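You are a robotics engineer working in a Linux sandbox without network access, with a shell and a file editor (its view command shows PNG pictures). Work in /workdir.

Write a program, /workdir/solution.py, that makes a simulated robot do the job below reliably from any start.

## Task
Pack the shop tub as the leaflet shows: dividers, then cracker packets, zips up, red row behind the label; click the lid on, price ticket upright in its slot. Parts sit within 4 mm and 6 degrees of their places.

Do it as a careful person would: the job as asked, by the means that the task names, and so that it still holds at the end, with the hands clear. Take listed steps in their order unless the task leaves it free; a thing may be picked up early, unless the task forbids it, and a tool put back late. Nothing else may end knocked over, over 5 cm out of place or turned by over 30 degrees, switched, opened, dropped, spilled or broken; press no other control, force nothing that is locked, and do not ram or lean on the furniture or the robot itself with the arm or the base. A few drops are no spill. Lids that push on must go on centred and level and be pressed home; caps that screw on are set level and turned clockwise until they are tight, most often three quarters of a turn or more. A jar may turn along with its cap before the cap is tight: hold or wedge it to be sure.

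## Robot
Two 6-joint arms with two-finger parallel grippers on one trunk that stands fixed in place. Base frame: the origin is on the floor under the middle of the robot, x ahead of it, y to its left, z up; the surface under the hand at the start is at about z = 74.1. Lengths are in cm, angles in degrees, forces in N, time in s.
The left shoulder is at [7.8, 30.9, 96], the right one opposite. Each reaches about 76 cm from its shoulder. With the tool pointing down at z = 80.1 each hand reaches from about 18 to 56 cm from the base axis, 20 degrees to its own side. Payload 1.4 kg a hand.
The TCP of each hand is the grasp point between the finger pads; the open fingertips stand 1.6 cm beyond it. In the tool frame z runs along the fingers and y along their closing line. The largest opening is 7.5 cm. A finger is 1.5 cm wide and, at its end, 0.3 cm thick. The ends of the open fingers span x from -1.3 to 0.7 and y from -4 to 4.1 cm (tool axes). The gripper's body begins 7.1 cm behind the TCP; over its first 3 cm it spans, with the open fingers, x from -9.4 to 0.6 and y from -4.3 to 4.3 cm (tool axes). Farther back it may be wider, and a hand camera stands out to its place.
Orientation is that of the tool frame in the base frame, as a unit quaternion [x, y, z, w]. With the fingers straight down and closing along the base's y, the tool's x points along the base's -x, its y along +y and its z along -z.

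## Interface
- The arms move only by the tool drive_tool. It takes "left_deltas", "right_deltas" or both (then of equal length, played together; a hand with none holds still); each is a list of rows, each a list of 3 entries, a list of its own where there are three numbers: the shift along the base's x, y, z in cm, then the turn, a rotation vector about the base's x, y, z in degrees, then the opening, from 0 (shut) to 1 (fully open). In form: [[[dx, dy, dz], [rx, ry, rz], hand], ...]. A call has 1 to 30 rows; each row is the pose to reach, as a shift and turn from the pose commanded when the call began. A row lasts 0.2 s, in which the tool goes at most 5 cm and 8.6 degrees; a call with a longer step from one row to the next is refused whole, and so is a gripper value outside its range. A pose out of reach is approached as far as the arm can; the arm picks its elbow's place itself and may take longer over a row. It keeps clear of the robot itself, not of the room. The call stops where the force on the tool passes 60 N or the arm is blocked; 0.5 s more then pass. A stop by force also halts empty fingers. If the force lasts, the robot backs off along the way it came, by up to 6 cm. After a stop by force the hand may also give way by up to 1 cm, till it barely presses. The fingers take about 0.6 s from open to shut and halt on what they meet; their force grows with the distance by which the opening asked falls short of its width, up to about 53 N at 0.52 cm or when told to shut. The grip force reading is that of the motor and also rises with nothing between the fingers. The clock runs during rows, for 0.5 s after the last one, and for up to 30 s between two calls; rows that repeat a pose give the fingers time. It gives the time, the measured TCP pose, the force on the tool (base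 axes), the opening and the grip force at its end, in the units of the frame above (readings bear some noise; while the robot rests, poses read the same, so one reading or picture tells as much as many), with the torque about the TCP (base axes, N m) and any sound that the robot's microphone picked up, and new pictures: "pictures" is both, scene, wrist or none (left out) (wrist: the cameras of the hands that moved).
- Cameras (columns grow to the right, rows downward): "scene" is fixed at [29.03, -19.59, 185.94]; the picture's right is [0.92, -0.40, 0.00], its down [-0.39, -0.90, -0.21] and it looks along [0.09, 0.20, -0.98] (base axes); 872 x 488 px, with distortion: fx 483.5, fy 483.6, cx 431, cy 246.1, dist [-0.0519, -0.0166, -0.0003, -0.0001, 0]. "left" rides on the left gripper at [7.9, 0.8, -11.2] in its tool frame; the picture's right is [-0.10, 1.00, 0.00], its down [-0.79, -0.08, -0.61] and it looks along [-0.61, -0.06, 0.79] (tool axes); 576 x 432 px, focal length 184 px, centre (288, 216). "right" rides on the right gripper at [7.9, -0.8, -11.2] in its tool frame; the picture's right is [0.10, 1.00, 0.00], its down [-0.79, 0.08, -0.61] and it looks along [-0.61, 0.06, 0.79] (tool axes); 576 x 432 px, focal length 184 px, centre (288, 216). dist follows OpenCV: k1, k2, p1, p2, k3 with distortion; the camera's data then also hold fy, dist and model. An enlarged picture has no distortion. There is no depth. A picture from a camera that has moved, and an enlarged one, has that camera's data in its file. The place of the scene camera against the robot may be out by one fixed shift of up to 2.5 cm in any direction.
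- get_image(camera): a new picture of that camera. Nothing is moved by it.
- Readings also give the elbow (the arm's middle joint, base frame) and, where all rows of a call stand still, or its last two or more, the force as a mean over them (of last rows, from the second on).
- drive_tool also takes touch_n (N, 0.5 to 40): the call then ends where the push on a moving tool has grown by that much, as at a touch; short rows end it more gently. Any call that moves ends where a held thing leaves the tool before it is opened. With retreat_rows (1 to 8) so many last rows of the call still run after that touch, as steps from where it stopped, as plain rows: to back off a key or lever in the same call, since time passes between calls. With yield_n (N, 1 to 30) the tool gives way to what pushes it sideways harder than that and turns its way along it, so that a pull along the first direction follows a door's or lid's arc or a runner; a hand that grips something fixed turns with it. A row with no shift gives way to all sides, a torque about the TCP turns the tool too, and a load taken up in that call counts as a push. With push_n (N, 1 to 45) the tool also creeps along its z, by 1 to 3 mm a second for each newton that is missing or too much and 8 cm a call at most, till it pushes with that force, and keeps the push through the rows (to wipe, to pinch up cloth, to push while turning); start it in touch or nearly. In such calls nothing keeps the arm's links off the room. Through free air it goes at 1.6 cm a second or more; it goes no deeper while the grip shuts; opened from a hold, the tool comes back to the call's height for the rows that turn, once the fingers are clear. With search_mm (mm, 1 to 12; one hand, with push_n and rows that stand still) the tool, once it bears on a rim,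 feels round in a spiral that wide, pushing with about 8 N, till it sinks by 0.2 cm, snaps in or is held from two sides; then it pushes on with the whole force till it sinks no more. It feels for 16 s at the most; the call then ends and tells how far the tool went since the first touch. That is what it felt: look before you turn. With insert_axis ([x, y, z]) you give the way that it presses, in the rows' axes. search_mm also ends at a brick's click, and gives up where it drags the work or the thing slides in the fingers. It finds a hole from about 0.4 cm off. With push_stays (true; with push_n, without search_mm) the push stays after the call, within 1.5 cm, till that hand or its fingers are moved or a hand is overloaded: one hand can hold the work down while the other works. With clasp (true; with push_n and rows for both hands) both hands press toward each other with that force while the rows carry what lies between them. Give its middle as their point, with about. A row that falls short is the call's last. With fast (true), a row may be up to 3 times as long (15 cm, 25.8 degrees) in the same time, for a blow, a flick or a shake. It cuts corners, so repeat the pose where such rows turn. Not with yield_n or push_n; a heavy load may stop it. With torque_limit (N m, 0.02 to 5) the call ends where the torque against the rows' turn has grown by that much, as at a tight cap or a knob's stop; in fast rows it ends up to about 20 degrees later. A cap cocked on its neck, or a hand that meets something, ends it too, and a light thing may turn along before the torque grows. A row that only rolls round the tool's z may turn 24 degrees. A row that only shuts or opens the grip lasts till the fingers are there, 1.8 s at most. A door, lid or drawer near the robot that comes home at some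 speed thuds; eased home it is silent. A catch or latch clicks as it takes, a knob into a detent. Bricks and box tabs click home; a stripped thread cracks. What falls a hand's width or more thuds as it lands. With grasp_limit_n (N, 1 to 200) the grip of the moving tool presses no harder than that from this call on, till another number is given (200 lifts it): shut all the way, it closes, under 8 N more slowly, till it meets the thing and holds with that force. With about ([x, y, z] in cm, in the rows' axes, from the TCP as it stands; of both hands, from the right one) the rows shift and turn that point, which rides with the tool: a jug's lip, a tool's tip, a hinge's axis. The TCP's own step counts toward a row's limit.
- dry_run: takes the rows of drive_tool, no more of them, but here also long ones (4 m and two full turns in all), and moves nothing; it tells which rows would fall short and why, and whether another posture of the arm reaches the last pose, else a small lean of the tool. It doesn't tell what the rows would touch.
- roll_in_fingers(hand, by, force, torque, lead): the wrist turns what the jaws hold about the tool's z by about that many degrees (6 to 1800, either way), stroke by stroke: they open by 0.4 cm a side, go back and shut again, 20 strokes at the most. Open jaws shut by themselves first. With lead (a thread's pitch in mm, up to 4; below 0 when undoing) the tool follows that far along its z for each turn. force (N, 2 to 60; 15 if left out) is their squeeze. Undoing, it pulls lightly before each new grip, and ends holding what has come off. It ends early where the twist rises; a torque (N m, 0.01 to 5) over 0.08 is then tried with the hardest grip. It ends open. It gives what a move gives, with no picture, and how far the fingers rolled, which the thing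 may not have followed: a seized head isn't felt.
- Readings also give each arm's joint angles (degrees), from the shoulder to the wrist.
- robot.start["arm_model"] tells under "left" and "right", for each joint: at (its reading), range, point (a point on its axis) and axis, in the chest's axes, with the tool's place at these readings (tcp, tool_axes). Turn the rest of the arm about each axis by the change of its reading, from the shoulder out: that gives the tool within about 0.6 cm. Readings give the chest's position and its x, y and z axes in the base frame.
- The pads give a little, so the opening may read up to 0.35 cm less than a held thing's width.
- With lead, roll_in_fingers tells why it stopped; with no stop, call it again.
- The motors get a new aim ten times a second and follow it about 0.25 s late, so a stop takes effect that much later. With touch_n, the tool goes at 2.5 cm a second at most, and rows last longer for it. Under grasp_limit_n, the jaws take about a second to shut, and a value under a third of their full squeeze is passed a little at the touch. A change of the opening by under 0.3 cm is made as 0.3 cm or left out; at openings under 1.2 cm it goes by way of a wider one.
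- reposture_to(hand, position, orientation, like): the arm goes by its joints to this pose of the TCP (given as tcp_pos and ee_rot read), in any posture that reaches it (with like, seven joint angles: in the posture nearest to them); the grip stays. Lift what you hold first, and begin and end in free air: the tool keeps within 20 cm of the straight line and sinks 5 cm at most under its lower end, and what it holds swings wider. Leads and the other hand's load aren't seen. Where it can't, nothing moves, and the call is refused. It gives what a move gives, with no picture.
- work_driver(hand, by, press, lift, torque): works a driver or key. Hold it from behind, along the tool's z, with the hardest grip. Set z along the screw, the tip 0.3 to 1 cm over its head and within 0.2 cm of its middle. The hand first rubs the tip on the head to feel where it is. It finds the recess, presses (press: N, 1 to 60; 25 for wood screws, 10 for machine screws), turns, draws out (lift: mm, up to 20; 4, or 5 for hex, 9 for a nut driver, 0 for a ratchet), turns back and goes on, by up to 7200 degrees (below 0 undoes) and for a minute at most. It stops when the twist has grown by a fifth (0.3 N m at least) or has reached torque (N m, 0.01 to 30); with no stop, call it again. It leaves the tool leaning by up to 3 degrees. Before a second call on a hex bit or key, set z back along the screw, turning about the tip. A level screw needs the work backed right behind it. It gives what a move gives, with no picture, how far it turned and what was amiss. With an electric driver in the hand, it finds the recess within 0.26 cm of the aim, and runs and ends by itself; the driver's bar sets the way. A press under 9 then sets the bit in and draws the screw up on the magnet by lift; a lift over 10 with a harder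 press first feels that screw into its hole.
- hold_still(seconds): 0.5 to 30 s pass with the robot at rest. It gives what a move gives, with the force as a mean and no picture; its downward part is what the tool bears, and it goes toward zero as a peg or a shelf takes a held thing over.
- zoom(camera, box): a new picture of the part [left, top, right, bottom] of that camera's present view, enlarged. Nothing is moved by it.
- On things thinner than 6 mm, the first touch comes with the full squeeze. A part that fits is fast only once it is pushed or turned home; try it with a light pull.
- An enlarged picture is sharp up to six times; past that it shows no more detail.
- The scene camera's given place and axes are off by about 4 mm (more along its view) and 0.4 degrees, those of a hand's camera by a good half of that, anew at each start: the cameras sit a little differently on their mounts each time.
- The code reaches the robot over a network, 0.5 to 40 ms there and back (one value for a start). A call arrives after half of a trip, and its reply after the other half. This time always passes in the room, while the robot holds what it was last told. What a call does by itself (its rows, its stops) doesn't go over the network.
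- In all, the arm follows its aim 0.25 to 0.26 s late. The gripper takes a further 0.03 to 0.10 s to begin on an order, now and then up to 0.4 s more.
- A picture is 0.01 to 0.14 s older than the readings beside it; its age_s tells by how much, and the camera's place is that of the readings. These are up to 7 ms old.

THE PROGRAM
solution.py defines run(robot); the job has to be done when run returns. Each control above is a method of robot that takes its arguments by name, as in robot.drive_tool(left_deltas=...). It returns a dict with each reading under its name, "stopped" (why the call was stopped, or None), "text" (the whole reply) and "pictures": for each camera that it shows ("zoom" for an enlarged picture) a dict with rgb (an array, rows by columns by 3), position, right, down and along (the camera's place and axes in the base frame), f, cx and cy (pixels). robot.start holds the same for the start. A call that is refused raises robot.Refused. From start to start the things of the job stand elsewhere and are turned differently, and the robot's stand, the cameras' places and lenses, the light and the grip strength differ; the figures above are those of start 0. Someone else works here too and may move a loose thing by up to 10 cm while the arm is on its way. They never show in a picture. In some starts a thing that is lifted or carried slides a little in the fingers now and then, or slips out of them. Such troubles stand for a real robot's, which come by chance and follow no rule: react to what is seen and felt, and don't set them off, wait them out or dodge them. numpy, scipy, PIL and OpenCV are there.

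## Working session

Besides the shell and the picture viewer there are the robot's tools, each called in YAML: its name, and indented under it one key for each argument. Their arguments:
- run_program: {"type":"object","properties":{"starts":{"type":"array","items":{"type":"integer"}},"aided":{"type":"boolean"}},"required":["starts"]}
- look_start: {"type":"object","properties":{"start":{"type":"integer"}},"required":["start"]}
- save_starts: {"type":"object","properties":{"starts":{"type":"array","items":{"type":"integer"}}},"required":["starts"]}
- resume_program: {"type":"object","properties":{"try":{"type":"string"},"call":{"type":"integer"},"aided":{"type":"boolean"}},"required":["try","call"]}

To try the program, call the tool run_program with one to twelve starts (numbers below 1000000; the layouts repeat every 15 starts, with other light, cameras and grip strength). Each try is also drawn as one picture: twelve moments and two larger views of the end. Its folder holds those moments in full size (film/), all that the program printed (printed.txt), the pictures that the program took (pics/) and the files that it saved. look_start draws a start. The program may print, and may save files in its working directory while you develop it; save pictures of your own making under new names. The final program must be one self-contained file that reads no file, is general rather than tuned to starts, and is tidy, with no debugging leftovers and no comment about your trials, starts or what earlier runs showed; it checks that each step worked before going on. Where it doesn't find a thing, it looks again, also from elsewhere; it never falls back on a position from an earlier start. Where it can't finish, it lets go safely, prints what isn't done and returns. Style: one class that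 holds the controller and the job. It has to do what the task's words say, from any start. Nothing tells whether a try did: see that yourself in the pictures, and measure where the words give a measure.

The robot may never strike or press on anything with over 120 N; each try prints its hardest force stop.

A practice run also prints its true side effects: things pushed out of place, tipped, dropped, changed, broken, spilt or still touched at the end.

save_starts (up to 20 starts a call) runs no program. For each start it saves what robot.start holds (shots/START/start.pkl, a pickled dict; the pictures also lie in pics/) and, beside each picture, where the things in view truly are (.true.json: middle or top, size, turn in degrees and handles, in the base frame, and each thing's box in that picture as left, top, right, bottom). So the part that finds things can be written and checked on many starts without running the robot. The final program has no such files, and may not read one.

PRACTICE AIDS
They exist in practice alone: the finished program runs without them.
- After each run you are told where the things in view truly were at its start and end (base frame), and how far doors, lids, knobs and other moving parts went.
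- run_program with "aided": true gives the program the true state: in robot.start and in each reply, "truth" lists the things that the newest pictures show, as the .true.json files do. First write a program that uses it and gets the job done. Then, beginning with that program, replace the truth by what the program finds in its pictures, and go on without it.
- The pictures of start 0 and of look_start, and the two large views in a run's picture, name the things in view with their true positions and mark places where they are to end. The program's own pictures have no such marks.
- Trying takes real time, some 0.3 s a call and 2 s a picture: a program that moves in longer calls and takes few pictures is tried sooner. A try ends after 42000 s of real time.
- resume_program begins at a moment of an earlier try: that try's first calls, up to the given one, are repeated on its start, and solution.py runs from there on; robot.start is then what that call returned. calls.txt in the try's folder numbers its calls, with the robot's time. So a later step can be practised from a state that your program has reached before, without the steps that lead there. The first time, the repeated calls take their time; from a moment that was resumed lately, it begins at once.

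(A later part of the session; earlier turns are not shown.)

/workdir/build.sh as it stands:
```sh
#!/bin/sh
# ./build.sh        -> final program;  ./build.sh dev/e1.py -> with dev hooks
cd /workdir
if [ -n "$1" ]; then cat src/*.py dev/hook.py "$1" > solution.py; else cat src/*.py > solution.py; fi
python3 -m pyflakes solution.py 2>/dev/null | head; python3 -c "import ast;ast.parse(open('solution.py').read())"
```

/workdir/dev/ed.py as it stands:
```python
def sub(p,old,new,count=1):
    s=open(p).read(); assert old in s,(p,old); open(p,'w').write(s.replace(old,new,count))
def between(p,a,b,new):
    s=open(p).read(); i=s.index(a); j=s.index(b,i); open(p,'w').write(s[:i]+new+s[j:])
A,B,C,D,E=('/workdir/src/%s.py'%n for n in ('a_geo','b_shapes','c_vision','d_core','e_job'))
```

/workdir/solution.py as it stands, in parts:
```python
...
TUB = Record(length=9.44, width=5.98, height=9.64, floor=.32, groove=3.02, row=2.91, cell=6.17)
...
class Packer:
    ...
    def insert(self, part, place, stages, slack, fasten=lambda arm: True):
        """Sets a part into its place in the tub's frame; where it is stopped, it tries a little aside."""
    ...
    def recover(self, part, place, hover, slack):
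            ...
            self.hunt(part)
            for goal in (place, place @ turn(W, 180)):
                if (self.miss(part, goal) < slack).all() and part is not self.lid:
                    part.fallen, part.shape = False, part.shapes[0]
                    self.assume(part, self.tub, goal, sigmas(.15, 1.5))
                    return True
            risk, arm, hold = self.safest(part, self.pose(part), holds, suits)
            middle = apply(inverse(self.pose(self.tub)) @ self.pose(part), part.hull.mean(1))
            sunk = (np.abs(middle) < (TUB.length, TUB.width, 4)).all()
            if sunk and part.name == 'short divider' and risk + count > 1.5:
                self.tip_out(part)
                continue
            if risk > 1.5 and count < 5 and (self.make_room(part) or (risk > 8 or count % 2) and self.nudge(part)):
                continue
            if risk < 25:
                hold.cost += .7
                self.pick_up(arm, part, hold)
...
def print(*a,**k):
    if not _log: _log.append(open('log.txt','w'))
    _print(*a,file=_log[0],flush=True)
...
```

```bash
cd /workdir; for r in 63 58; do echo "== $r"; grep -E "^(#|TIP|SLIP|SETB|=== |SAVED)" runs/154_start$r/log.txt | grep -vE "SAVED s0|made out" | cut -c1-150; done
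```

```text
== 63
=== STEP 0 finding the things
=== STEP 1 fetching the tub
=== STEP 2 short divider
=== STEP 3 short divider
# drop over tub [ -3.63  -0.04  10.81 -45.1 ]
SLIP at step 3 short divider t 159.8 [  35.75    2.59   84.7  -134.78]
SAVED slip90 t 159.8 call 90
SAVED hunted134 t 295.3 call 134
# truth err [-0.1  0.1 -0.1] yaw -135.0 tilt 28 
# safest risk 8.2 ('left', 'cost 1.47 op 1.1', array([0., 0., 5.]), 'z', array([ 0.39,  0.2 , -0.9 ])) 7s
TIP [-4.46 -0.92  2.71] tilt 28 t 295.3
SAVED tip147 t 295.3 call 147
SLIP at step 3 short divider t 330.4 [ 40.07  18.05  73.94 119.82]
SAVED slip161 t 330.4 call 161
SAVED hunted208 t 458.6 call 208
# truth err [0.1 0.1 0. ] yaw 120.0 tilt 90 
SLIP at step 3 short divider t 458.6 [  35.8     2.49   74.4  -135.38]
SAVED slip212 t 458.6 call 212
SETBACK step 3 Setback('the tub was not found')
SAVED hunted301 t 685.3 call 301
# truth err [ 0.6 -0.3  2. ] yaw -46.0 tilt 90 [(34.8, -0.8, 73.5, -46.0, 90), (41.8, 19.6, 73.5, 120.0, 90)]
# safest risk 6.0 ('left', 'cost 1.20 op 6.3', array([-4.4, -1.5,  2.6]), 'z', array([-0., -0., -1.])) 12s
# make_room False
SLIP at step 3 short divider t 743.0 [  35.5    -2.42   74.02 -120.31]
SAVED slip337 t 743.0 call 337
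SAVED hunted383 t 887.7 call 383
# truth err [ 0.7 -0.2  2. ] yaw -120.0 tilt 90 [(36.9, -4.1, 73.5, -120.0, 90), (41.8, 19.6, 73.5, 120.0, 90)]
# safest risk 0.0 ('left', 'cost 1.45 op 6.3', array([-4.8, -1.8,  2.6]), 'z', array([-0.13, -0.22, -0.97])) 1s
SLIP at step 3 short divider t 1085.0 [  34.77   -2.61   77.01 -122.4 ]
SAVED slip487 t 1085.0 call 487
SAVED hunted532 t 1220.5 call 532
# truth err [ 0.8 -0.1  2. ] yaw -118.0 tilt 90 [(37.5, -4.9, 73.5, -118.0, 90), (41.8, 19.6, 73.5, 120.0, 90)]
# safest risk 0.0 ('left', 'cost 2.15 op 6.3', array([-4.8, -1.8,  2.6]), 'z', array([-0.12, -0.23, -0.97])) 1s
SLIP at step 3 short divider t 1410.7 [  34.81   -2.75   77.03 -121.78]
SAVED slip636 t 1410.7 call 636
SETBACK step 3 TimeoutError()
SAVED fail03 t 1414.2 call 638
== 58
=== STEP 0 finding the things
=== STEP 1 fetching the tub
=== STEP 2 short divider
=== STEP 3 short divider
# drop over tub [-3.97 -0.01 12.64 41.9 ]
SLIP at step 3 short divider t 167.8 [ 37.24   5.18  86.48 -47.67]
SAVED slip93 t 167.8 call 93
SAVED hunted138 t 301.9 call 138
# truth err [-0.   0.1 -0.3] yaw -61.0 tilt 90 
# safest risk 66.1 ('right', 'cost 1.20 op 6.3', array([4.4, 1.5, 2.6]), 'z', array([-0.,  0., -1.])) 1s
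TIP [-3.06 -0.61  0.09] tilt 90 t 301.9
SAVED tip144 t 301.9 call 144
SLIP at step 3 short divider t 330.2 [31.95 18.   73.98 -0.  ]
SAVED slip158 t 330.2 call 158
SAVED hunted204 t 455.6 call 204
# truth err [ 0.1  0.1 -0.3] yaw -61.0 tilt 90 
SLIP at step 3 short divider t 455.6 [ 38.79   5.44  74.1  -61.09]
SAVED slip208 t 455.6 call 208
SAVED hunted274 t 621.2 call 274
# truth err [ 0.   0.  -0.3] yaw -41.0 tilt 90 
# safest risk 68.3 ('left', 'cost 1.45 op 6.3', array([4. , 1.7, 2.6]), 'z', array([ 0.19, -0.17, -0.97])) 1s
TIP [-2.76 -0.63  0.14] tilt 90 t 621.2
SAVED tip280 t 621.2 call 280
SLIP at step 3 short divider t 621.2 [ 51.94  17.93  74.1  -41.31]
SAVED slip280 t 621.2 call 280
SAVED hunted354 t 808.6 call 354
# truth err [-0.1  0.1  0. ] yaw 1.0 tilt 90 
# safest risk 0.0 ('right', 'cost 1.45 op 6.3', array([ 4.8, -1.8,  2.6]), 'z', array([ 0.26,  0.  , -0.97])) 11s
#TEXT right hand out of reach, approached as far as the arm can: row 2 (row 2: the arm would meet the robot's body; short by 1.5 cm and 0.0 degrees)
#TEXT right hand out of reach, approached as far as the arm can: row 1 (row 1: the arm would meet the robot's body; short by 1.8 cm and 0.0 degrees)
#TEXT right hand out of reach, approached as far as the arm can: row 1 (row 1: the arm would meet the robot's body; short by 0.4 cm and 0.0 degrees)
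#TEXT right hand out of reach, approached as far as the arm can: row 1 (row 1: the arm would meet the robot's body; short by 3.4 cm and 0.0 degrees)
#TEXT right hand out of reach, approached as far as the arm can: row 1 (row 1: the arm would meet the robot's body; short by 0.0 cm and 0.0 degrees)
SAVED hunted420 t 963.2 call 420
# truth err [-0.2  0.4  0. ] yaw 1.0 tilt 90 
# safest risk 6.0 ('left', 'cost 1.20 op 6.3', array([ 4.4, -1.5,  2.6]), 'z', array([ 0.,  0., -1.])) 1s
# make_room False
# safest risk 0.0 ('left', 'cost -0.20 op 0.0', array([-3.7, -2.5,  8.2]), 'z', array([ 0.04, -0.08, -1.  ])) 0s
#TEXT left hand out of reach, approached as far as the arm can: row 17 (row 17: the arm would meet the robot's body; short by 0.4 cm and 6.0 degrees)
#TEXT left hand out of reach, approached as far as the arm can: row 1 (row 1: the arm would meet the robot's body; short by 0.3 cm and 6.0 degrees)
#TEXT left hand out of reach, approached as far as the arm can: row 1 (row 1: the arm would meet the robot's body; short by 1.1 cm and 0.0 degrees)
#TEXT left hand out of reach, approached as far as the arm can: row 3 (row 3: the arm would meet the robot's body; short by 1.0 cm and 0.0 degrees)
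SAVED hunted483 t 1099.8 call 483
# truth err [-0.1  0.4  0. ] yaw 4.0 tilt 90 
# safest risk 0.0 ('right', 'cost 2.15 op 6.3', array([ 4.8, -1.8,  2.6]), 'z', array([ 0.26,  0.01, -0.97])) 1s
#TEXT right hand out of reach, approached as far as the arm can: row 2 (row 2: the arm would meet the robot's body; short by 1.3 cm and 0.0 degrees)
#TEXT right hand out of reach, approached as far as the arm can: row 1 (row 1: the arm would meet the robot's body; short by 1.8 cm and 0.0 degrees)
#TEXT right hand out of reach, approached as far as the arm can: row 1 (row 1: the arm would meet the robot's body; short by 0.3 cm and 0.0 degrees)
#TEXT right hand out of reach, approached as far as the arm can: row 1 (row 1: the arm would meet the robot's body; short by 3.4 cm and 0.0 degrees)
#TEXT right hand out of reach, approached as far as the arm can: row 1 (row 1: the arm would meet the robot's body; short by 0.0 cm and 0.0 degrees)
#TEXT left hand out of reach, approached as far as the arm can: row 15 (row 15: the arm would meet the robot's body; short by 0.2 cm and 5.0 degrees)
#TEXT left hand out of reach, approached as far as the arm can: row 1 (row 1: the arm would meet the robot's body; short by 0.3 cm and 6.0 degrees)
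#TEXT left hand out of reach, approached as far as the arm can: row 1 (row 1: the arm would meet the robot's body; short by 1.1 cm and 0.0 degrees)
#TEXT left hand out of reach, approached as far as the arm can: row 3 (row 3: the arm would meet the robot's body; short by 0.9 cm and 0.0 degrees)
SAVED hunted548 t 1239.7 call 548
# truth err [-0.2  0.4 -0.1] yaw -57.0 tilt 89 
# safest risk 0.2 ('right', 'cost 2.85 op 6.3', array([ 4.8, -1.8,  2.6]), 'z', array([-0.14,  0.22, -0.97])) 9s
SETBACK step 3 TimeoutError()
SAVED fail03 t 1361.0 call 615
```

View /workdir/runs/154_start63/film.png

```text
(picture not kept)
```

```bash
cd /workdir && python3 - <<'E'
import sys; sys.path.insert(0,'dev')
from ed import *
sub(E,"sunk = (np.abs(middle) < (TUB.length, TUB.width, 4)).all()","sunk = (np.abs(middle) < (TUB.length, TUB.width, min(1 + count, 4))).all()")
E
./build.sh; python3 dev/lint.py | tail -8; awk 'length>120' solution.py | wc -l; diff final_148.py solution.py | grep -c '^[<>]'; grep -nE "open\(|pickle|truth|imwrite|Dev\b" solution.py; cp solution.py final_155.py; rm -rf runs/154_*/pics runs/154_*/v* runs/154_*/o[0-9]* runs/154_*/hunt[0-9]* runs/148_*/pics runs/150_* runs/152_*; du -sh .; python3 -c "import solution; print(solution.run)"
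```

```text
bearing unused {'self'}
height unused {'self'}
laid_flat unused {'self'}
top_holds unused {'self'}
side_holds unused {'self'}
by_top unused {'self'}
undefined {'pace', 'wait', 'exact', 'trouble'}
2059 lines
0
39
4.4G	.
<function run at 0x7fb09161dda0>
```

run_program:
  starts: [215,216,217,218,219,220,221,222,223,225,226,227]

```text
start 215: the program ran to its end; ended at 2019 s after 1054 calls; force stops 0; side effects: none; picture: runs/155_start215/film.png
truly, at the start (base frame, cm): shop tub middle [56.7, -12.3, 79.4], turned -128.0 degrees; red cracker packet middle [40.5, -39.0, 79.4], turned -72.0 degrees; red cracker packet middle [47.8, -29.2, 79.4], turned -72.0 degrees; red cracker packet middle [37.9, -47.2, 79.4], turned -72.0 degrees; orange cracker packet middle [33.6, -33.8, 79.4], turned -72.0 degrees; orange cracker packet middle [52.2, -42.7, 79.4], turned -72.0 degrees; orange cracker packet middle [45.3, -37.5, 79.4], turned -72.0 degrees; green cracker packet middle [43.1, -30.7, 79.4], turned -72.0 degrees; green cracker packet middle [35.8, -40.5, 79.4], turned -72.0 degrees; green cracker packet middle [47.4, -44.2, 79.4], turned -72.0 degrees; white cracker packet middle [50.0, -35.9, 79.4], turned -72.0 degrees; white cracker packet middle [38.4, -32.2, 79.4], turned -72.0 degrees; white cracker packet middle [42.7, -45.7, 79.4], turned -72.0 degrees; short divider middle [46.0, 25.1, 77.7], turned -128.0 degrees; short divider middle [48.1, 23.5, 77.7], turned -128.0 degrees; long divider middle [50.1, 21.9, 77.7], turned -128.0 degrees
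truly, at the end (base frame, cm): shop tub middle [37.6, -0.4, 79.4], turned -90.0 degrees; red cracker packet middle [33.4, -0.5, 79.2], turned 90.0 degrees; red cracker packet middle [33.2, 5.8, 79.2], turned -90.0 degrees; red cracker packet middle [33.1, -7.0, 79.2], turned 89.0 degrees; orange cracker packet middle [36.0, -6.9, 79.2], turned -90.0 degrees; green cracker packet middle [39.1, -6.9, 79.2], turned 90.0 degrees; white cracker packet middle [42.2, -7.0, 79.2], turned -90.0 degrees; short divider middle [37.6, -3.6, 77.5], turned 180.0 degrees; short divider middle [37.6, 2.8, 77.5], turned 180.0 degrees; long divider middle [40.6, -0.5, 77.5], turned 89.0 degrees; long divider middle [37.6, -0.4, 77.5], turned 90.0 degrees; long divider middle [34.6, -0.4, 77.5], turned -90.0 degrees; price ticket middle [37.6, -0.3, 87.9], turned 90.0 degrees; shop tub lid middle [37.6, -0.4, 85.1], turned -90.0 degrees; bag rack middle [42.9, -38.2, 76.2], turned -72.0 degrees; divider stand middle [49.3, 22.4, 75.3], turned -127.0 degrees
The tub is packed, its lid is on and the ticket stands in its slot.

start 216: the program ran to its end; ended at 963 s after 611 calls; force stops 0; side effects: none; picture: runs/155_start216/film.png
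truly, at the start (base frame, cm): shop tub middle [58.0, -6.0, 79.6], turned -117.0 degrees; red cracker packet middle [50.3, -31.1, 79.6], turned -129.0 degrees; red cracker packet middle [62.1, -31.9, 79.6], turned -129.0 degrees; red cracker packet middle [42.2, -33.4, 79.6], turned -129.0 degrees; orange cracker packet middle [50.9, -22.7, 79.6], turned -129.0 degrees; orange cracker packet middle [53.4, -42.5, 79.6], turned -129.0 degrees; orange cracker packet middle [54.0, -34.2, 79.6], turned -129.0 degrees; green cracker packet middle [58.4, -28.9, 79.6], turned -129.0 degrees; green cracker packet middle [46.5, -28.1, 79.6], turned -129.0 degrees; green cracker packet middle [49.7, -39.5, 79.6], turned -129.0 degrees; white cracker packet middle [57.8, -37.2, 79.6], turned -129.0 degrees; white cracker packet middle [54.6, -25.8, 79.6], turned -129.0 degrees; white cracker packet middle [45.9, -36.4, 79.6], turned -129.0 degrees; short divider middle [48.2, 20.0, 78.0], turned -78.0 degrees; short divider middle [50.7, 20.5, 78.0], turned -78.0 degrees; long divider middle [53.1, 21.0, 78.0], turned -78.0 degrees
truly, at the end (base frame, cm): shop tub middle [37.9, -1.4, 79.6], turned -91.0 degrees; red cracker packet middle [33.4, -1.6, 79.4], turned -91.0 degrees; red cracker packet middle [33.7, 4.6, 79.4], turned -90.0 degrees; red cracker packet middle [33.4, -7.7, 79.4], turned -90.0 degrees; orange cracker packet middle [36.4, -7.7, 79.4], turned -90.0 degrees; orange cracker packet middle [36.3, 4.7, 79.4], turned -90.0 degrees; orange cracker packet middle [36.4, -1.5, 79.4], turned -91.0 degrees; green cracker packet middle [39.2, -1.5, 79.4], turned -90.0 degrees; green cracker packet middle [39.4, -7.8, 79.4], turned -90.0 degrees; green cracker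 packet middle [39.4, 4.6, 79.4], turned -91.0 degrees; white cracker packet middle [42.4, 4.7, 79.4], turned 89.0 degrees; white cracker packet middle [42.2, -7.6, 79.4], turned -90.0 degrees; white cracker packet middle [42.4, -1.6, 79.4], turned -91.0 degrees; short divider middle [37.8, -4.6, 77.8], turned 0.0 degrees; short divider middle [37.9, 1.6, 77.8], turned 0.0 degrees; long divider middle [40.8, -1.5, 77.8], turned -91.0 degrees
The tub is packed, its lid is on and the ticket stands in its slot.

start 217: the program ran to its end; ended at 789 s after 551 calls; force stops 0; side effects: none; picture: runs/155_start217/film.png
truly, at the start (base frame, cm): shop tub middle [51.4, 5.0, 78.2], turned -84.0 degrees; red cracker packet middle [43.1, -22.9, 78.2], turned -105.0 degrees; red cracker packet middle [54.0, -18.8, 78.2], turned -105.0 degrees; red cracker packet middle [36.8, -28.1, 78.2], turned -105.0 degrees; orange cracker packet middle [40.3, -15.1, 78.2], turned -105.0 degrees; orange cracker packet middle [50.6, -31.8, 78.2], turned -105.0 degrees; orange cracker packet middle [47.7, -24.1, 78.2], turned -105.0 degrees; green cracker packet middle [49.5, -17.6, 78.2], turned -105.0 degrees; green cracker packet middle [38.6, -21.6, 78.2], turned -105.0 degrees; green cracker packet middle [46.0, -30.6, 78.2], turned -105.0 degrees; white cracker packet middle [52.3, -25.3, 78.2], turned -105.0 degrees; white cracker packet middle [44.9, -16.4, 78.2], turned -105.0 degrees; white cracker packet middle [41.4, -29.4, 78.2], turned -105.0 degrees; short divider middle [40.0, 38.5, 76.7], turned -85.0 degrees; short divider middle [42.5, 38.7, 76.7], turned -85.0 degrees; long divider middle [44.9, 39.0, 76.7], turned -85.0 degrees
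truly, at the end (base frame, cm): shop tub middle [36.1, 0.7, 78.2], turned -88.0 degrees; red cracker packet middle [31.8, 0.6, 78.1], turned -89.0 degrees; red cracker packet middle [31.7, 6.6, 78.1], turned -88.0 degrees; red cracker packet middle [31.9, -5.6, 78.1], turned -88.0 degrees; orange cracker packet middle [35.0, -5.7, 78.1], turned -88.0 degrees; orange cracker packet middle [34.6, 6.5, 78.1], turned -88.0 degrees; orange cracker packet middle [34.8, 0.6, 78.1], turned -88.0 degrees; green cracker packet middle [37.7, 0.5, 78.1], turned -88.0 degrees; green cracker packet middle [37.7, -5.4, 78.1], turned -88.0 degrees; green cracker packet middle [37.3, 6.6, 78.1], turned -88.0 degrees; white cracker packet middle [40.2, 6.6, 78.1], turned -89.0 degrees; white cracker packet middle [40.6, -5.4, 78.1], turned -88.0 degrees; white cracker packet middle [40.5, 0.7, 78.1], turned -88.0 degrees; short divider middle [36.2, -2.4, 76.5], turned 2.0 degrees; short divider middle [36.1, 3.7, 76.5], turned 2.0 degrees; long divider middle [39.0, 0.7, 76.5], turned -89.0 degrees
The tub is packed, its lid is on and the ticket stands in its slot.

start 218: the program ran to its end; ended at 1336 s after 748 calls; force stops 0; side effects: none; picture: runs/155_start218/film.png
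truly, at the start (base frame, cm): shop tub middle [53.6, -8.3, 78.6], turned -115.0 degrees; red cracker packet middle [47.3, -33.0, 78.6], turned -92.0 degrees; red cracker packet middle [57.4, -26.5, 78.6], turned -92.0 degrees; red cracker packet middle [42.2, -39.7, 78.6], turned -92.0 degrees; orange cracker packet middle [42.8, -25.9, 78.6], turned -92.0 degrees; orange cracker packet middle [56.8, -40.3, 78.6], turned -92.0 degrees; orange cracker packet middle [52.2, -33.2, 78.6], turned -92.0 degrees; green cracker packet middle [52.5, -26.3, 78.6], turned -92.0 degrees; green cracker packet middle [42.5, -32.8, 78.6], turned -92.0 degrees; green cracker packet middle [51.9, -40.1, 78.6], turned -92.0 degrees; white cracker packet middle [57.1, -33.4, 78.6], turned -92.0 degrees; white cracker packet middle [47.6, -26.1, 78.6], turned -92.0 degrees; white cracker packet middle [47.0, -39.9, 78.6], turned -92.0 degrees; short divider middle [55.2, 31.1, 77.0], turned -123.0 degrees; short divider middle [57.3, 29.7, 77.0], turned -123.0 degrees; long divider middle [59.4, 28.3, 77.0], turned -123.0 degrees
truly, at the end (base frame, cm): shop tub middle [37.3, -0.8, 78.6], turned -91.0 degrees; red cracker packet middle [32.9, -0.8, 78.4], turned -91.0 degrees; red cracker packet middle [33.0, 5.2, 78.4], turned -91.0 degrees; red cracker packet middle [32.8, -7.1, 78.4], turned -91.0 degrees; orange cracker packet middle [35.7, -7.2, 78.4], turned -91.0 degrees; orange cracker packet middle [36.0, 5.3, 78.4], turned 89.0 degrees; orange cracker packet middle [35.9, -0.8, 78.4], turned -91.0 degrees; green cracker packet middle [38.9, -1.0, 78.4], turned 89.0 degrees; green cracker packet middle [38.7, -7.1, 78.4], turned -91.0 degrees; white cracker packet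 middle [41.8, 5.3, 78.4], turned 89.0 degrees; white cracker packet middle [41.7, -7.2, 78.4], turned -91.0 degrees; short divider middle [37.3, -3.9, 76.8], turned 179.0 degrees; short divider middle [37.4, 2.3, 76.8], turned 179.0 degrees; long divider middle [40.3, -0.8, 76.8], turned 89.0 degrees; long divider middle [37.3, -0.8, 76.8], turned 89.0 degrees; long divider middle [34.4, -0.8, 76.8], turned 89.0 degrees
The tub is packed, its lid is on and the ticket stands in its slot.

start 219: the program ran to its end; ended at 3171 s after 1623 calls; force stops 0; side effects: none; picture: runs/155_start219/film.png
truly, at the start (base frame, cm): shop tub middle [57.0, -10.2, 78.5], turned -76.0 degrees; red cracker packet middle [47.0, -38.2, 78.5], turned -68.0 degrees; red cracker packet middle [53.6, -28.0, 78.5], turned -68.0 degrees; red cracker packet middle [45.0, -46.7, 78.5], turned -68.0 degrees; orange cracker packet middle [39.7, -33.5, 78.5], turned -68.0 degrees; orange cracker packet middle [58.9, -41.1, 78.5], turned -68.0 degrees; orange cracker packet middle [51.6, -36.4, 78.5], turned -68.0 degrees; green cracker packet middle [49.0, -29.8, 78.5], turned -68.0 degrees; green cracker packet middle [42.4, -40.1, 78.5], turned -68.0 degrees; green cracker packet middle [54.2, -43.0, 78.5], turned -68.0 degrees; white cracker packet middle [56.2, -34.5, 78.5], turned -68.0 degrees; white cracker packet middle [44.3, -31.7, 78.5], turned -68.0 degrees; white cracker packet middle [49.6, -44.8, 78.5], turned -68.0 degrees; short divider middle [50.4, 17.6, 76.8], turned -126.0 degrees; short divider middle [52.5, 16.1, 76.8], turned -126.0 degrees; long divider middle [54.6, 14.6, 76.8], turned -126.0 degrees
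truly, at the end (base frame, cm): shop tub middle [33.4, 0.1, 78.5], turned -89.0 degrees; red cracker packet middle [28.8, -0.2, 78.3], turned 92.0 degrees; red cracker packet middle [28.8, 6.2, 78.3], turned 91.0 degrees; red cracker packet middle [29.0, -6.5, 78.3], turned 91.0 degrees; orange cracker packet middle [32.0, -6.3, 78.3], turned 92.0 degrees; orange cracker packet middle [31.7, 6.3, 78.3], turned 91.0 degrees; orange cracker packet middle [31.8, 0.0, 78.3], turned 91.0 degrees; green cracker packet middle [35.0, -0.1, 78.3], turned -88.0 degrees; green cracker packet middle [35.1, -6.3, 78.3], turned 91.0 degrees; green cracker packet middle [34.8, 6.4, 78.3], turned 91.0 degrees; white cracker packet middle [47.5, -12.4, 77.9], turned 1.0 degrees; white cracker packet middle [38.1, -6.3, 78.3], turned -89.0 degrees; white cracker packet middle [37.9, 0.1, 78.3], turned -89.0 degrees; short divider middle [33.5, -3.1, 76.6], turned 1.0 degrees; short divider middle [33.3, 3.3, 76.6], turned 1.0 degrees; long divider middle [36.4, 0.1, 76.6], turned -89.0 degrees
Stopped: the white packet could not be brought over the tub. Not done: white packet, tray back in its place, lid, ticket, rack back in its place, left hand clear, right hand clear.

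start 220: the program ran to its end; ended at 887 s after 626 calls; force stops 0; side effects: none; picture: runs/155_start220/film.png
truly, at the start (base frame, cm): shop tub middle [55.3, -2.6, 79.5], turned -88.0 degrees; red cracker packet middle [49.8, -26.5, 79.5], turned -92.0 degrees; red cracker packet middle [59.4, -20.2, 79.5], turned -92.0 degrees; red cracker packet middle [44.9, -33.0, 79.5], turned -92.0 degrees; orange cracker packet middle [45.4, -19.7, 79.5], turned -92.0 degrees; orange cracker packet middle [58.9, -33.5, 79.5], turned -92.0 degrees; orange cracker packet middle [54.5, -26.7, 79.5], turned -92.0 degrees; green cracker packet middle [54.7, -20.1, 79.5], turned -92.0 degrees; green cracker packet middle [45.2, -26.4, 79.5], turned -92.0 degrees; green cracker packet middle [54.3, -33.3, 79.5], turned -92.0 degrees; white cracker packet middle [59.2, -26.8, 79.5], turned -92.0 degrees; white cracker packet middle [50.1, -19.9, 79.5], turned -92.0 degrees; white cracker packet middle [49.6, -33.1, 79.5], turned -92.0 degrees; short divider middle [45.1, 32.4, 77.9], turned -76.0 degrees; short divider middle [47.5, 33.0, 77.9], turned -76.0 degrees; long divider middle [49.8, 33.5, 77.9], turned -76.0 degrees
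truly, at the end (base frame, cm): shop tub middle [39.8, -0.6, 79.5], turned -90.0 degrees; red cracker packet middle [35.6, -0.7, 79.3], turned -90.0 degrees; red cracker packet middle [35.7, 5.2, 79.3], turned -90.0 degrees; red cracker packet middle [35.8, -6.7, 79.3], turned -90.0 degrees; orange cracker packet middle [38.3, -6.6, 79.3], turned -90.0 degrees; orange cracker packet middle [38.5, 5.0, 79.3], turned -90.0 degrees; orange cracker packet middle [38.2, -0.6, 79.3], turned -90.0 degrees; green cracker packet middle [41.3, -0.8, 79.3], turned -90.0 degrees; green cracker packet middle [41.2, -6.6, 79.3], turned -90.0 degrees; green cracker packet middle [41.2, 5.2, 79.3], turned -90.0 degrees; white cracker packet middle [44.0, 5.2, 79.3], turned -90.0 degrees; white cracker packet middle [44.1, -6.8, 79.3], turned -90.0 degrees; short divider middle [39.8, -3.7, 77.8], turned 0.0 degrees; short divider middle [39.8, 2.3, 77.8], turned 0.0 degrees; long divider middle [42.7, -0.7, 77.8], turned -90.0 degrees; long divider middle [39.9, -0.7, 77.8], turned -90.0 degrees
The tub is packed, its lid is on and the ticket stands in its slot.

start 221: the program ran to its end; ended at 809 s after 559 calls; force stops 0; side effects: none; picture: runs/155_start221/film.png
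truly, at the start (base frame, cm): shop tub middle [54.2, 1.6, 77.8], turned -74.0 degrees; red cracker packet middle [50.9, -23.7, 77.8], turned -105.0 degrees; red cracker packet middle [61.6, -19.6, 77.8], turned -105.0 degrees; red cracker packet middle [44.8, -28.9, 77.8], turned -105.0 degrees; orange cracker packet middle [48.1, -16.1, 77.8], turned -105.0 degrees; orange cracker packet middle [58.3, -32.4, 77.8], turned -105.0 degrees; orange cracker packet middle [55.4, -24.9, 77.8], turned -105.0 degrees; green cracker packet middle [57.1, -18.5, 77.8], turned -105.0 degrees; green cracker packet middle [46.4, -22.5, 77.8], turned -105.0 degrees; green cracker packet middle [53.8, -31.3, 77.8], turned -105.0 degrees; white cracker packet middle [60.0, -26.0, 77.8], turned -105.0 degrees; white cracker packet middle [52.6, -17.3, 77.8], turned -105.0 degrees; white cracker packet middle [49.3, -30.1, 77.8], turned -105.0 degrees; short divider middle [36.8, 26.3, 76.3], turned -71.0 degrees; short divider middle [39.1, 27.0, 76.3], turned -71.0 degrees; long divider middle [41.4, 27.8, 76.3], turned -71.0 degrees
truly, at the end (base frame, cm): shop tub middle [37.6, -0.7, 77.8], turned -90.0 degrees; red cracker packet middle [33.5, -0.6, 77.6], turned -90.0 degrees; red cracker packet middle [33.5, 5.2, 77.6], turned -90.0 degrees; red cracker packet middle [33.5, -6.7, 77.6], turned -90.0 degrees; orange cracker packet middle [36.2, -6.6, 77.6], turned -89.0 degrees; orange cracker packet middle [36.3, 5.1, 77.6], turned -90.0 degrees; orange cracker packet middle [36.2, -0.7, 77.6], turned -89.0 degrees; green cracker packet middle [39.1, -0.9, 77.6], turned -90.0 degrees; green cracker packet middle [39.1, -6.6, 77.6], turned -90.0 degrees; green cracker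 packet middle [39.0, 5.1, 77.6], turned -90.0 degrees; white cracker packet middle [41.9, 5.2, 77.6], turned -90.0 degrees; white cracker packet middle [42.0, -6.7, 77.6], turned -90.0 degrees; white cracker packet middle [41.9, -0.7, 77.6], turned -90.0 degrees; short divider middle [37.7, -3.7, 76.1], turned 0.0 degrees; short divider middle [37.7, 2.3, 76.1], turned 0.0 degrees; long divider middle [40.5, -0.7, 76.1], turned -90.0 degrees
The tub is packed, its lid is on and the ticket stands in its slot.

start 222: the program ran to its end; ended at 1288 s after 737 calls; force stops 0; side effects: none; picture: runs/155_start222/film.png
truly, at the start (base frame, cm): shop tub middle [52.6, 11.1, 79.6], turned -80.0 degrees; red cracker packet middle [53.4, -13.5, 79.6], turned -93.0 degrees; red cracker packet middle [63.2, -7.2, 79.6], turned -93.0 degrees; red cracker packet middle [48.3, -20.1, 79.6], turned -93.0 degrees; orange cracker packet middle [48.9, -6.6, 79.6], turned -93.0 degrees; orange cracker packet middle [62.6, -20.7, 79.6], turned -93.0 degrees; orange cracker packet middle [58.1, -13.7, 79.6], turned -93.0 degrees; green cracker packet middle [58.4, -7.0, 79.6], turned -93.0 degrees; green cracker packet middle [48.6, -13.3, 79.6], turned -93.0 degrees; green cracker packet middle [57.8, -20.5, 79.6], turned -93.0 degrees; white cracker packet middle [62.9, -14.0, 79.6], turned -93.0 degrees; white cracker packet middle [53.7, -6.8, 79.6], turned -93.0 degrees; white cracker packet middle [53.1, -20.3, 79.6], turned -93.0 degrees; short divider middle [38.2, 49.0, 78.1], turned -87.0 degrees; short divider middle [40.7, 49.1, 78.1], turned -87.0 degrees; long divider middle [43.1, 49.2, 78.1], turned -87.0 degrees
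truly, at the end (base frame, cm): shop tub middle [36.3, -1.2, 79.6], turned -90.0 degrees; red cracker packet middle [32.1, -1.2, 79.4], turned -90.0 degrees; red cracker packet middle [32.2, 4.7, 79.4], turned -90.0 degrees; red cracker packet middle [32.0, -7.2, 79.4], turned 89.0 degrees; orange cracker packet middle [34.9, -7.3, 79.4], turned -91.0 degrees; orange cracker packet middle [35.0, 4.8, 79.4], turned 90.0 degrees; green cracker packet middle [37.8, -7.2, 79.4], turned -91.0 degrees; green cracker packet middle [37.8, 4.7, 79.4], turned -91.0 degrees; white cracker packet middle [40.6, -7.3, 79.4], turned -90.0 degrees; white cracker packet middle [40.5, -1.2, 79.4], turned -90.0 degrees; short divider middle [36.3, -4.3, 77.9], turned 180.0 degrees; short divider middle [36.4, 1.8, 77.9], turned 180.0 degrees; long divider middle [39.2, -1.3, 77.9], turned 90.0 degrees; long divider middle [36.4, -1.3, 77.9], turned -91.0 degrees; long divider middle [33.6, -1.2, 77.9], turned -90.0 degrees; price ticket middle [36.4, -1.2, 87.8], turned 90.0 degrees
The tub is packed, its lid is on and the ticket stands in its slot.

start 223: the program ran to its end; ended at 1847 s after 1055 calls; force stops 0; side effects: none; picture: runs/155_start223/film.png
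truly, at the start (base frame, cm): shop tub middle [51.0, 13.4, 78.6], turned -70.0 degrees; red cracker packet middle [52.2, -12.2, 78.6], turned -95.0 degrees; red cracker packet middle [62.2, -6.4, 78.6], turned -95.0 degrees; red cracker packet middle [46.8, -18.4, 78.6], turned -95.0 degrees; orange cracker packet middle [48.1, -5.1, 78.6], turned -95.0 degrees; orange cracker packet middle [60.9, -19.7, 78.6], turned -95.0 degrees; orange cracker packet middle [56.9, -12.6, 78.6], turned -95.0 degrees; green cracker packet middle [57.5, -5.9, 78.6], turned -95.0 degrees; green cracker packet middle [47.5, -11.7, 78.6], turned -95.0 degrees; green cracker packet middle [56.2, -19.3, 78.6], turned -95.0 degrees; white cracker packet middle [61.6, -13.1, 78.6], turned -95.0 degrees; white cracker packet middle [52.8, -5.5, 78.6], turned -95.0 degrees; white cracker packet middle [51.5, -18.8, 78.6], turned -95.0 degrees; short divider middle [39.7, 33.7, 77.0], turned -65.0 degrees; short divider middle [41.9, 34.7, 77.0], turned -65.0 degrees; long divider middle [44.1, 35.8, 77.0], turned -65.0 degrees
truly, at the end (base frame, cm): shop tub middle [34.5, -0.7, 78.6], turned -90.0 degrees; red cracker packet middle [30.3, -0.5, 78.4], turned -90.0 degrees; red cracker packet middle [30.2, -6.6, 78.4], turned -90.0 degrees; orange cracker packet middle [33.1, -6.5, 78.4], turned -90.0 degrees; orange cracker packet middle [33.1, 5.4, 78.4], turned -90.0 degrees; orange cracker packet middle [33.1, -0.5, 78.4], turned -90.0 degrees; green cracker packet middle [36.0, -6.4, 78.4], turned -90.0 degrees; green cracker packet middle [35.9, 5.4, 78.4], turned -90.0 degrees; white cracker packet middle [38.9, -6.5, 78.4], turned -90.0 degrees; white cracker packet middle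 [38.8, -0.7, 78.4], turned -90.0 degrees; short divider middle [34.5, -3.7, 76.8], turned 0.0 degrees; short divider middle [34.5, 2.4, 76.8], turned 0.0 degrees; long divider middle [37.4, -0.7, 76.8], turned -90.0 degrees; long divider middle [34.5, -0.6, 76.8], turned -90.0 degrees; long divider middle [31.7, -0.7, 76.8], turned -90.0 degrees; price ticket middle [34.6, -0.6, 86.7], turned -90.0 degrees
The tub is packed, its lid is on and the ticket stands in its slot.

start 225: the program ran to its end; ended at 1123 s after 623 calls; force stops 0; side effects: none; picture: runs/155_start225/film.png
truly, at the start (base frame, cm): shop tub middle [52.2, 3.5, 78.8], turned -78.0 degrees; red cracker packet middle [49.8, -26.6, 78.8], turned -62.0 degrees; red cracker packet middle [55.0, -16.4, 78.8], turned -62.0 degrees; red cracker packet middle [48.8, -34.6, 78.8], turned -62.0 degrees; orange cracker packet middle [42.7, -22.9, 78.8], turned -62.0 degrees; orange cracker packet middle [61.1, -28.1, 78.8], turned -62.0 degrees; orange cracker packet middle [53.9, -24.4, 78.8], turned -62.0 degrees; green cracker packet middle [50.9, -18.6, 78.8], turned -62.0 degrees; green cracker packet middle [45.7, -28.7, 78.8], turned -62.0 degrees; green cracker packet middle [57.0, -30.3, 78.8], turned -62.0 degrees; white cracker packet middle [58.0, -22.3, 78.8], turned -62.0 degrees; white cracker packet middle [46.8, -20.8, 78.8], turned -62.0 degrees; white cracker packet middle [52.9, -32.4, 78.8], turned -62.0 degrees; short divider middle [42.7, 33.9, 77.2], turned -127.0 degrees; short divider middle [44.6, 32.5, 77.2], turned -127.0 degrees; long divider middle [46.5, 31.0, 77.2], turned -127.0 degrees
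truly, at the end (base frame, cm): shop tub middle [35.8, 0.4, 78.8], turned -89.0 degrees; red cracker packet middle [31.7, 0.2, 78.6], turned -89.0 degrees; red cracker packet middle [31.5, 6.2, 78.6], turned -89.0 degrees; red cracker packet middle [31.7, -5.6, 78.6], turned 91.0 degrees; orange cracker packet middle [34.5, -5.6, 78.6], turned -89.0 degrees; orange cracker packet middle [34.3, 6.3, 78.6], turned 91.0 degrees; orange cracker packet middle [34.5, 0.3, 78.6], turned -89.0 degrees; green cracker packet middle [37.3, 0.4, 78.6], turned -89.0 degrees; green cracker packet middle [37.2, -5.5, 78.6], turned -89.0 degrees; green cracker packet middle [37.1, 6.2, 78.6], turned 90.0 degrees; white cracker packet middle [48.8, -5.5, 78.2], turned 0.0 degrees; white cracker packet middle [40.2, -5.4, 78.6], turned -89.0 degrees; white cracker packet middle [40.0, 0.5, 78.6], turned 91.0 degrees; short divider middle [35.9, -2.5, 77.0], turned -179.0 degrees; short divider middle [35.8, 3.4, 77.0], turned -179.0 degrees; long divider middle [38.6, 0.5, 77.0], turned 91.0 degrees
Stopped: the white packet could not be brought over the tub. Not done: white packet, tray back in its place, lid, ticket, rack back in its place, left hand clear, right hand clear.

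start 226: the program ran to its end; ended at 792 s after 547 calls; force stops 0; side effects: none; picture: runs/155_start226/film.png
truly, at the start (base frame, cm): shop tub middle [57.2, 0.9, 78.8], turned -120.0 degrees; red cracker packet middle [51.0, -24.9, 78.8], turned -131.0 degrees; red cracker packet middle [62.4, -26.0, 78.8], turned -131.0 degrees; red cracker packet middle [43.1, -26.9, 78.8], turned -131.0 degrees; orange cracker packet middle [51.8, -16.9, 78.8], turned -131.0 degrees; orange cracker packet middle [53.7, -36.1, 78.8], turned -131.0 degrees; orange cracker packet middle [54.5, -28.0, 78.8], turned -131.0 degrees; green cracker packet middle [58.8, -23.0, 78.8], turned -131.0 degrees; green cracker packet middle [47.4, -21.9, 78.8], turned -131.0 degrees; green cracker packet middle [50.2, -33.0, 78.8], turned -131.0 degrees; white cracker packet middle [58.1, -31.0, 78.8], turned -131.0 degrees; white cracker packet middle [55.3, -19.9, 78.8], turned -131.0 degrees; white cracker packet middle [46.7, -30.0, 78.8], turned -131.0 degrees; short divider middle [49.9, 27.1, 77.3], turned -83.0 degrees; short divider middle [52.3, 27.4, 77.3], turned -83.0 degrees; long divider middle [54.7, 27.6, 77.3], turned -83.0 degrees
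truly, at the end (base frame, cm): shop tub middle [38.7, -1.6, 78.8], turned -91.0 degrees; red cracker packet middle [34.4, -1.8, 78.6], turned -90.0 degrees; red cracker packet middle [34.6, 4.3, 78.6], turned -90.0 degrees; red cracker packet middle [34.4, -7.6, 78.6], turned -90.0 degrees; orange cracker packet middle [37.2, -7.6, 78.6], turned -90.0 degrees; green cracker packet middle [40.1, -1.8, 78.6], turned -90.0 degrees; green cracker packet middle [40.0, -7.6, 78.6], turned -91.0 degrees; white cracker packet middle [43.0, 4.2, 78.6], turned -90.0 degrees; white cracker packet middle [42.8, -7.6, 78.6], turned -90.0 degrees; short divider middle [38.7, -4.6, 77.1], turned -1.0 degrees; short divider middle [38.7, 1.3, 77.1], turned 0.0 degrees; long divider middle [41.5, -1.6, 77.1], turned -91.0 degrees; long divider middle [38.7, -1.7, 77.1], turned -91.0 degrees; long divider middle [35.9, -1.6, 77.1], turned -90.0 degrees; price ticket middle [38.7, -1.6, 86.9], turned -90.0 degrees; shop tub lid middle [38.7, -1.6, 84.2], turned 90.0 degrees
The tub is packed, its lid is on and the ticket stands in its slot.

start 227: the program ran to its end; ended at 954 s after 614 calls; force stops 0; side effects: none; picture: runs/155_start227/film.png
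truly, at the start (base frame, cm): shop tub middle [53.9, -7.1, 79.5], turned -110.0 degrees; red cracker packet middle [47.9, -34.3, 79.5], turned -65.0 degrees; red cracker packet middle [53.6, -24.0, 79.5], turned -65.0 degrees; red cracker packet middle [46.5, -42.4, 79.5], turned -65.0 degrees; orange cracker packet middle [40.7, -30.2, 79.5], turned -65.0 degrees; orange cracker packet middle [59.4, -36.3, 79.5], turned -65.0 degrees; orange cracker packet middle [52.2, -32.2, 79.5], turned -65.0 degrees; green cracker packet middle [49.3, -26.1, 79.5], turned -65.0 degrees; green cracker packet middle [43.6, -36.3, 79.5], turned -65.0 degrees; green cracker packet middle [55.1, -38.3, 79.5], turned -65.0 degrees; white cracker packet middle [56.5, -30.2, 79.5], turned -65.0 degrees; white cracker packet middle [45.0, -28.1, 79.5], turned -65.0 degrees; white cracker packet middle [50.8, -40.4, 79.5], turned -65.0 degrees; short divider middle [48.8, 22.9, 78.0], turned -97.0 degrees; short divider middle [51.2, 22.6, 78.0], turned -97.0 degrees; long divider middle [53.7, 22.3, 78.0], turned -97.0 degrees
truly, at the end (base frame, cm): shop tub middle [37.9, -1.3, 79.5], turned -90.0 degrees; red cracker packet middle [33.5, -1.3, 79.4], turned 89.0 degrees; red cracker packet middle [33.5, 4.6, 79.4], turned -90.0 degrees; red cracker packet middle [33.4, -7.3, 79.4], turned 90.0 degrees; orange cracker packet middle [36.4, -7.4, 79.4], turned 90.0 degrees; green cracker packet middle [39.3, -1.2, 79.4], turned -90.0 degrees; green cracker packet middle [39.3, -7.5, 79.4], turned 90.0 degrees; white cracker packet middle [42.3, 4.8, 79.4], turned 89.0 degrees; white cracker packet middle [42.2, -7.4, 79.4], turned -90.0 degrees; short divider middle [37.9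, -4.4, 77.8], turned 0.0 degrees; short divider middle [37.9, 1.7, 77.8], turned 0.0 degrees; long divider middle [40.7, -1.4, 77.8], turned -91.0 degrees; long divider middle [38.0, -1.4, 77.8], turned -90.0 degrees; long divider middle [35.1, -1.2, 77.8], turned -90.0 degrees; price ticket middle [37.9, -1.2, 87.8], turned -90.0 degrees; shop tub lid middle [37.9, -1.3, 85.1], turned -90.0 degrees
The tub is packed, its lid is on and the ticket stands in its slot.
```

```bash
cd /workdir; grep -n "NEAR_SITE\|_POST =" src/*.py | head; tail -n 75 runs/155_start225/calls.txt | cut -c1-150
```

```text
src/a_geo.py:27:SIDE_POST, FRONT_POST, FAR_POST = (28, 25, 106, -34, 42), (15, 12, 104, -70, 30), (28, 47, 106, 20, 30)
src/b_shapes.py:25:NEAR_SITE = on_table(34, 0) @ turn(W, -90)
src/e_job.py:429:                self.site = NEAR_SITE
src/e_job.py:467:                if part.fallen and self.recover(part, place, shift(.7) @ NEAR_SITE @ hover, slack):
549 968.1 s drive_tool
550 968.1 s zoom
551 973.0 s drive_tool
552 973.7 s drive_tool
553 973.8 s zoom
554 976.6 s drive_tool
555 976.7 s zoom
556 980.0 s drive_tool
557 980.7 s drive_tool
558 980.8 s zoom
559 984.3 s drive_tool
560 984.4 s zoom
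561 990.2 s drive_tool
562 991.0 s drive_tool
563 991.0 s zoom
564 994.6 s drive_tool
565 994.6 s zoom
566 1028.8 s drive_tool
567 1030.1 s drive_tool
568 1030.3 s dry_run
569 1030.4 s dry_run
570 1034.6 s drive_tool
571 1035.9 s drive_tool
572 1036.0 s zoom
573 1040.8 s drive_tool
574 1040.8 s zoom
575 1043.7 s drive_tool
576 1043.7 s zoom
577 1046.0 s drive_tool
578 1047.9 s drive_tool
579 1048.9 s drive_tool
580 1051.0 s drive_tool
581 1055.2 s drive_tool
582 1057.0 s drive_tool
583 1061.2 s drive_tool
584 1062.9 s drive_tool
585 1063.0 s zoom
586 1066.9 s drive_tool
587 1067.0 s zoom
588 1068.7 s drive_tool
589 1070.2 s drive_tool
590 1072.0 s drive_tool
591 1073.7 s drive_tool
592 1074.9 s drive_tool
593 1076.6 s drive_tool
594 1076.7 s zoom
595 1077.5 s zoom
596 1081.0 s drive_tool
597 1085.2 s drive_tool
598 1086.7 s drive_tool
599 1086.8 s zoom
600 1088.9 s drive_tool
601 1088.9 s zoom
602 1089.7 s zoom
603 1090.6 s zoom
604 1090.8 s zoom
605 1091.0 s zoom
606 1091.1 s zoom
607 1091.3 s zoom
608 1092.0 s zoom
609 1092.8 s zoom
610 1093.0 s zoom
611 1096.4 s drive_tool
612 1099.8 s drive_tool
613 1101.8 s drive_tool
614 1105.4 s drive_tool
615 1109.6 s drive_tool
616 1110.3 s drive_tool
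617 1111.3 s drive_tool
618 1112.8 s drive_tool
619 1113.9 s drive_tool
620 1115.7 s drive_tool
621 1117.4 s drive_tool
622 1121.7 s drive_tool
623 1123.0 s drive_tool
```

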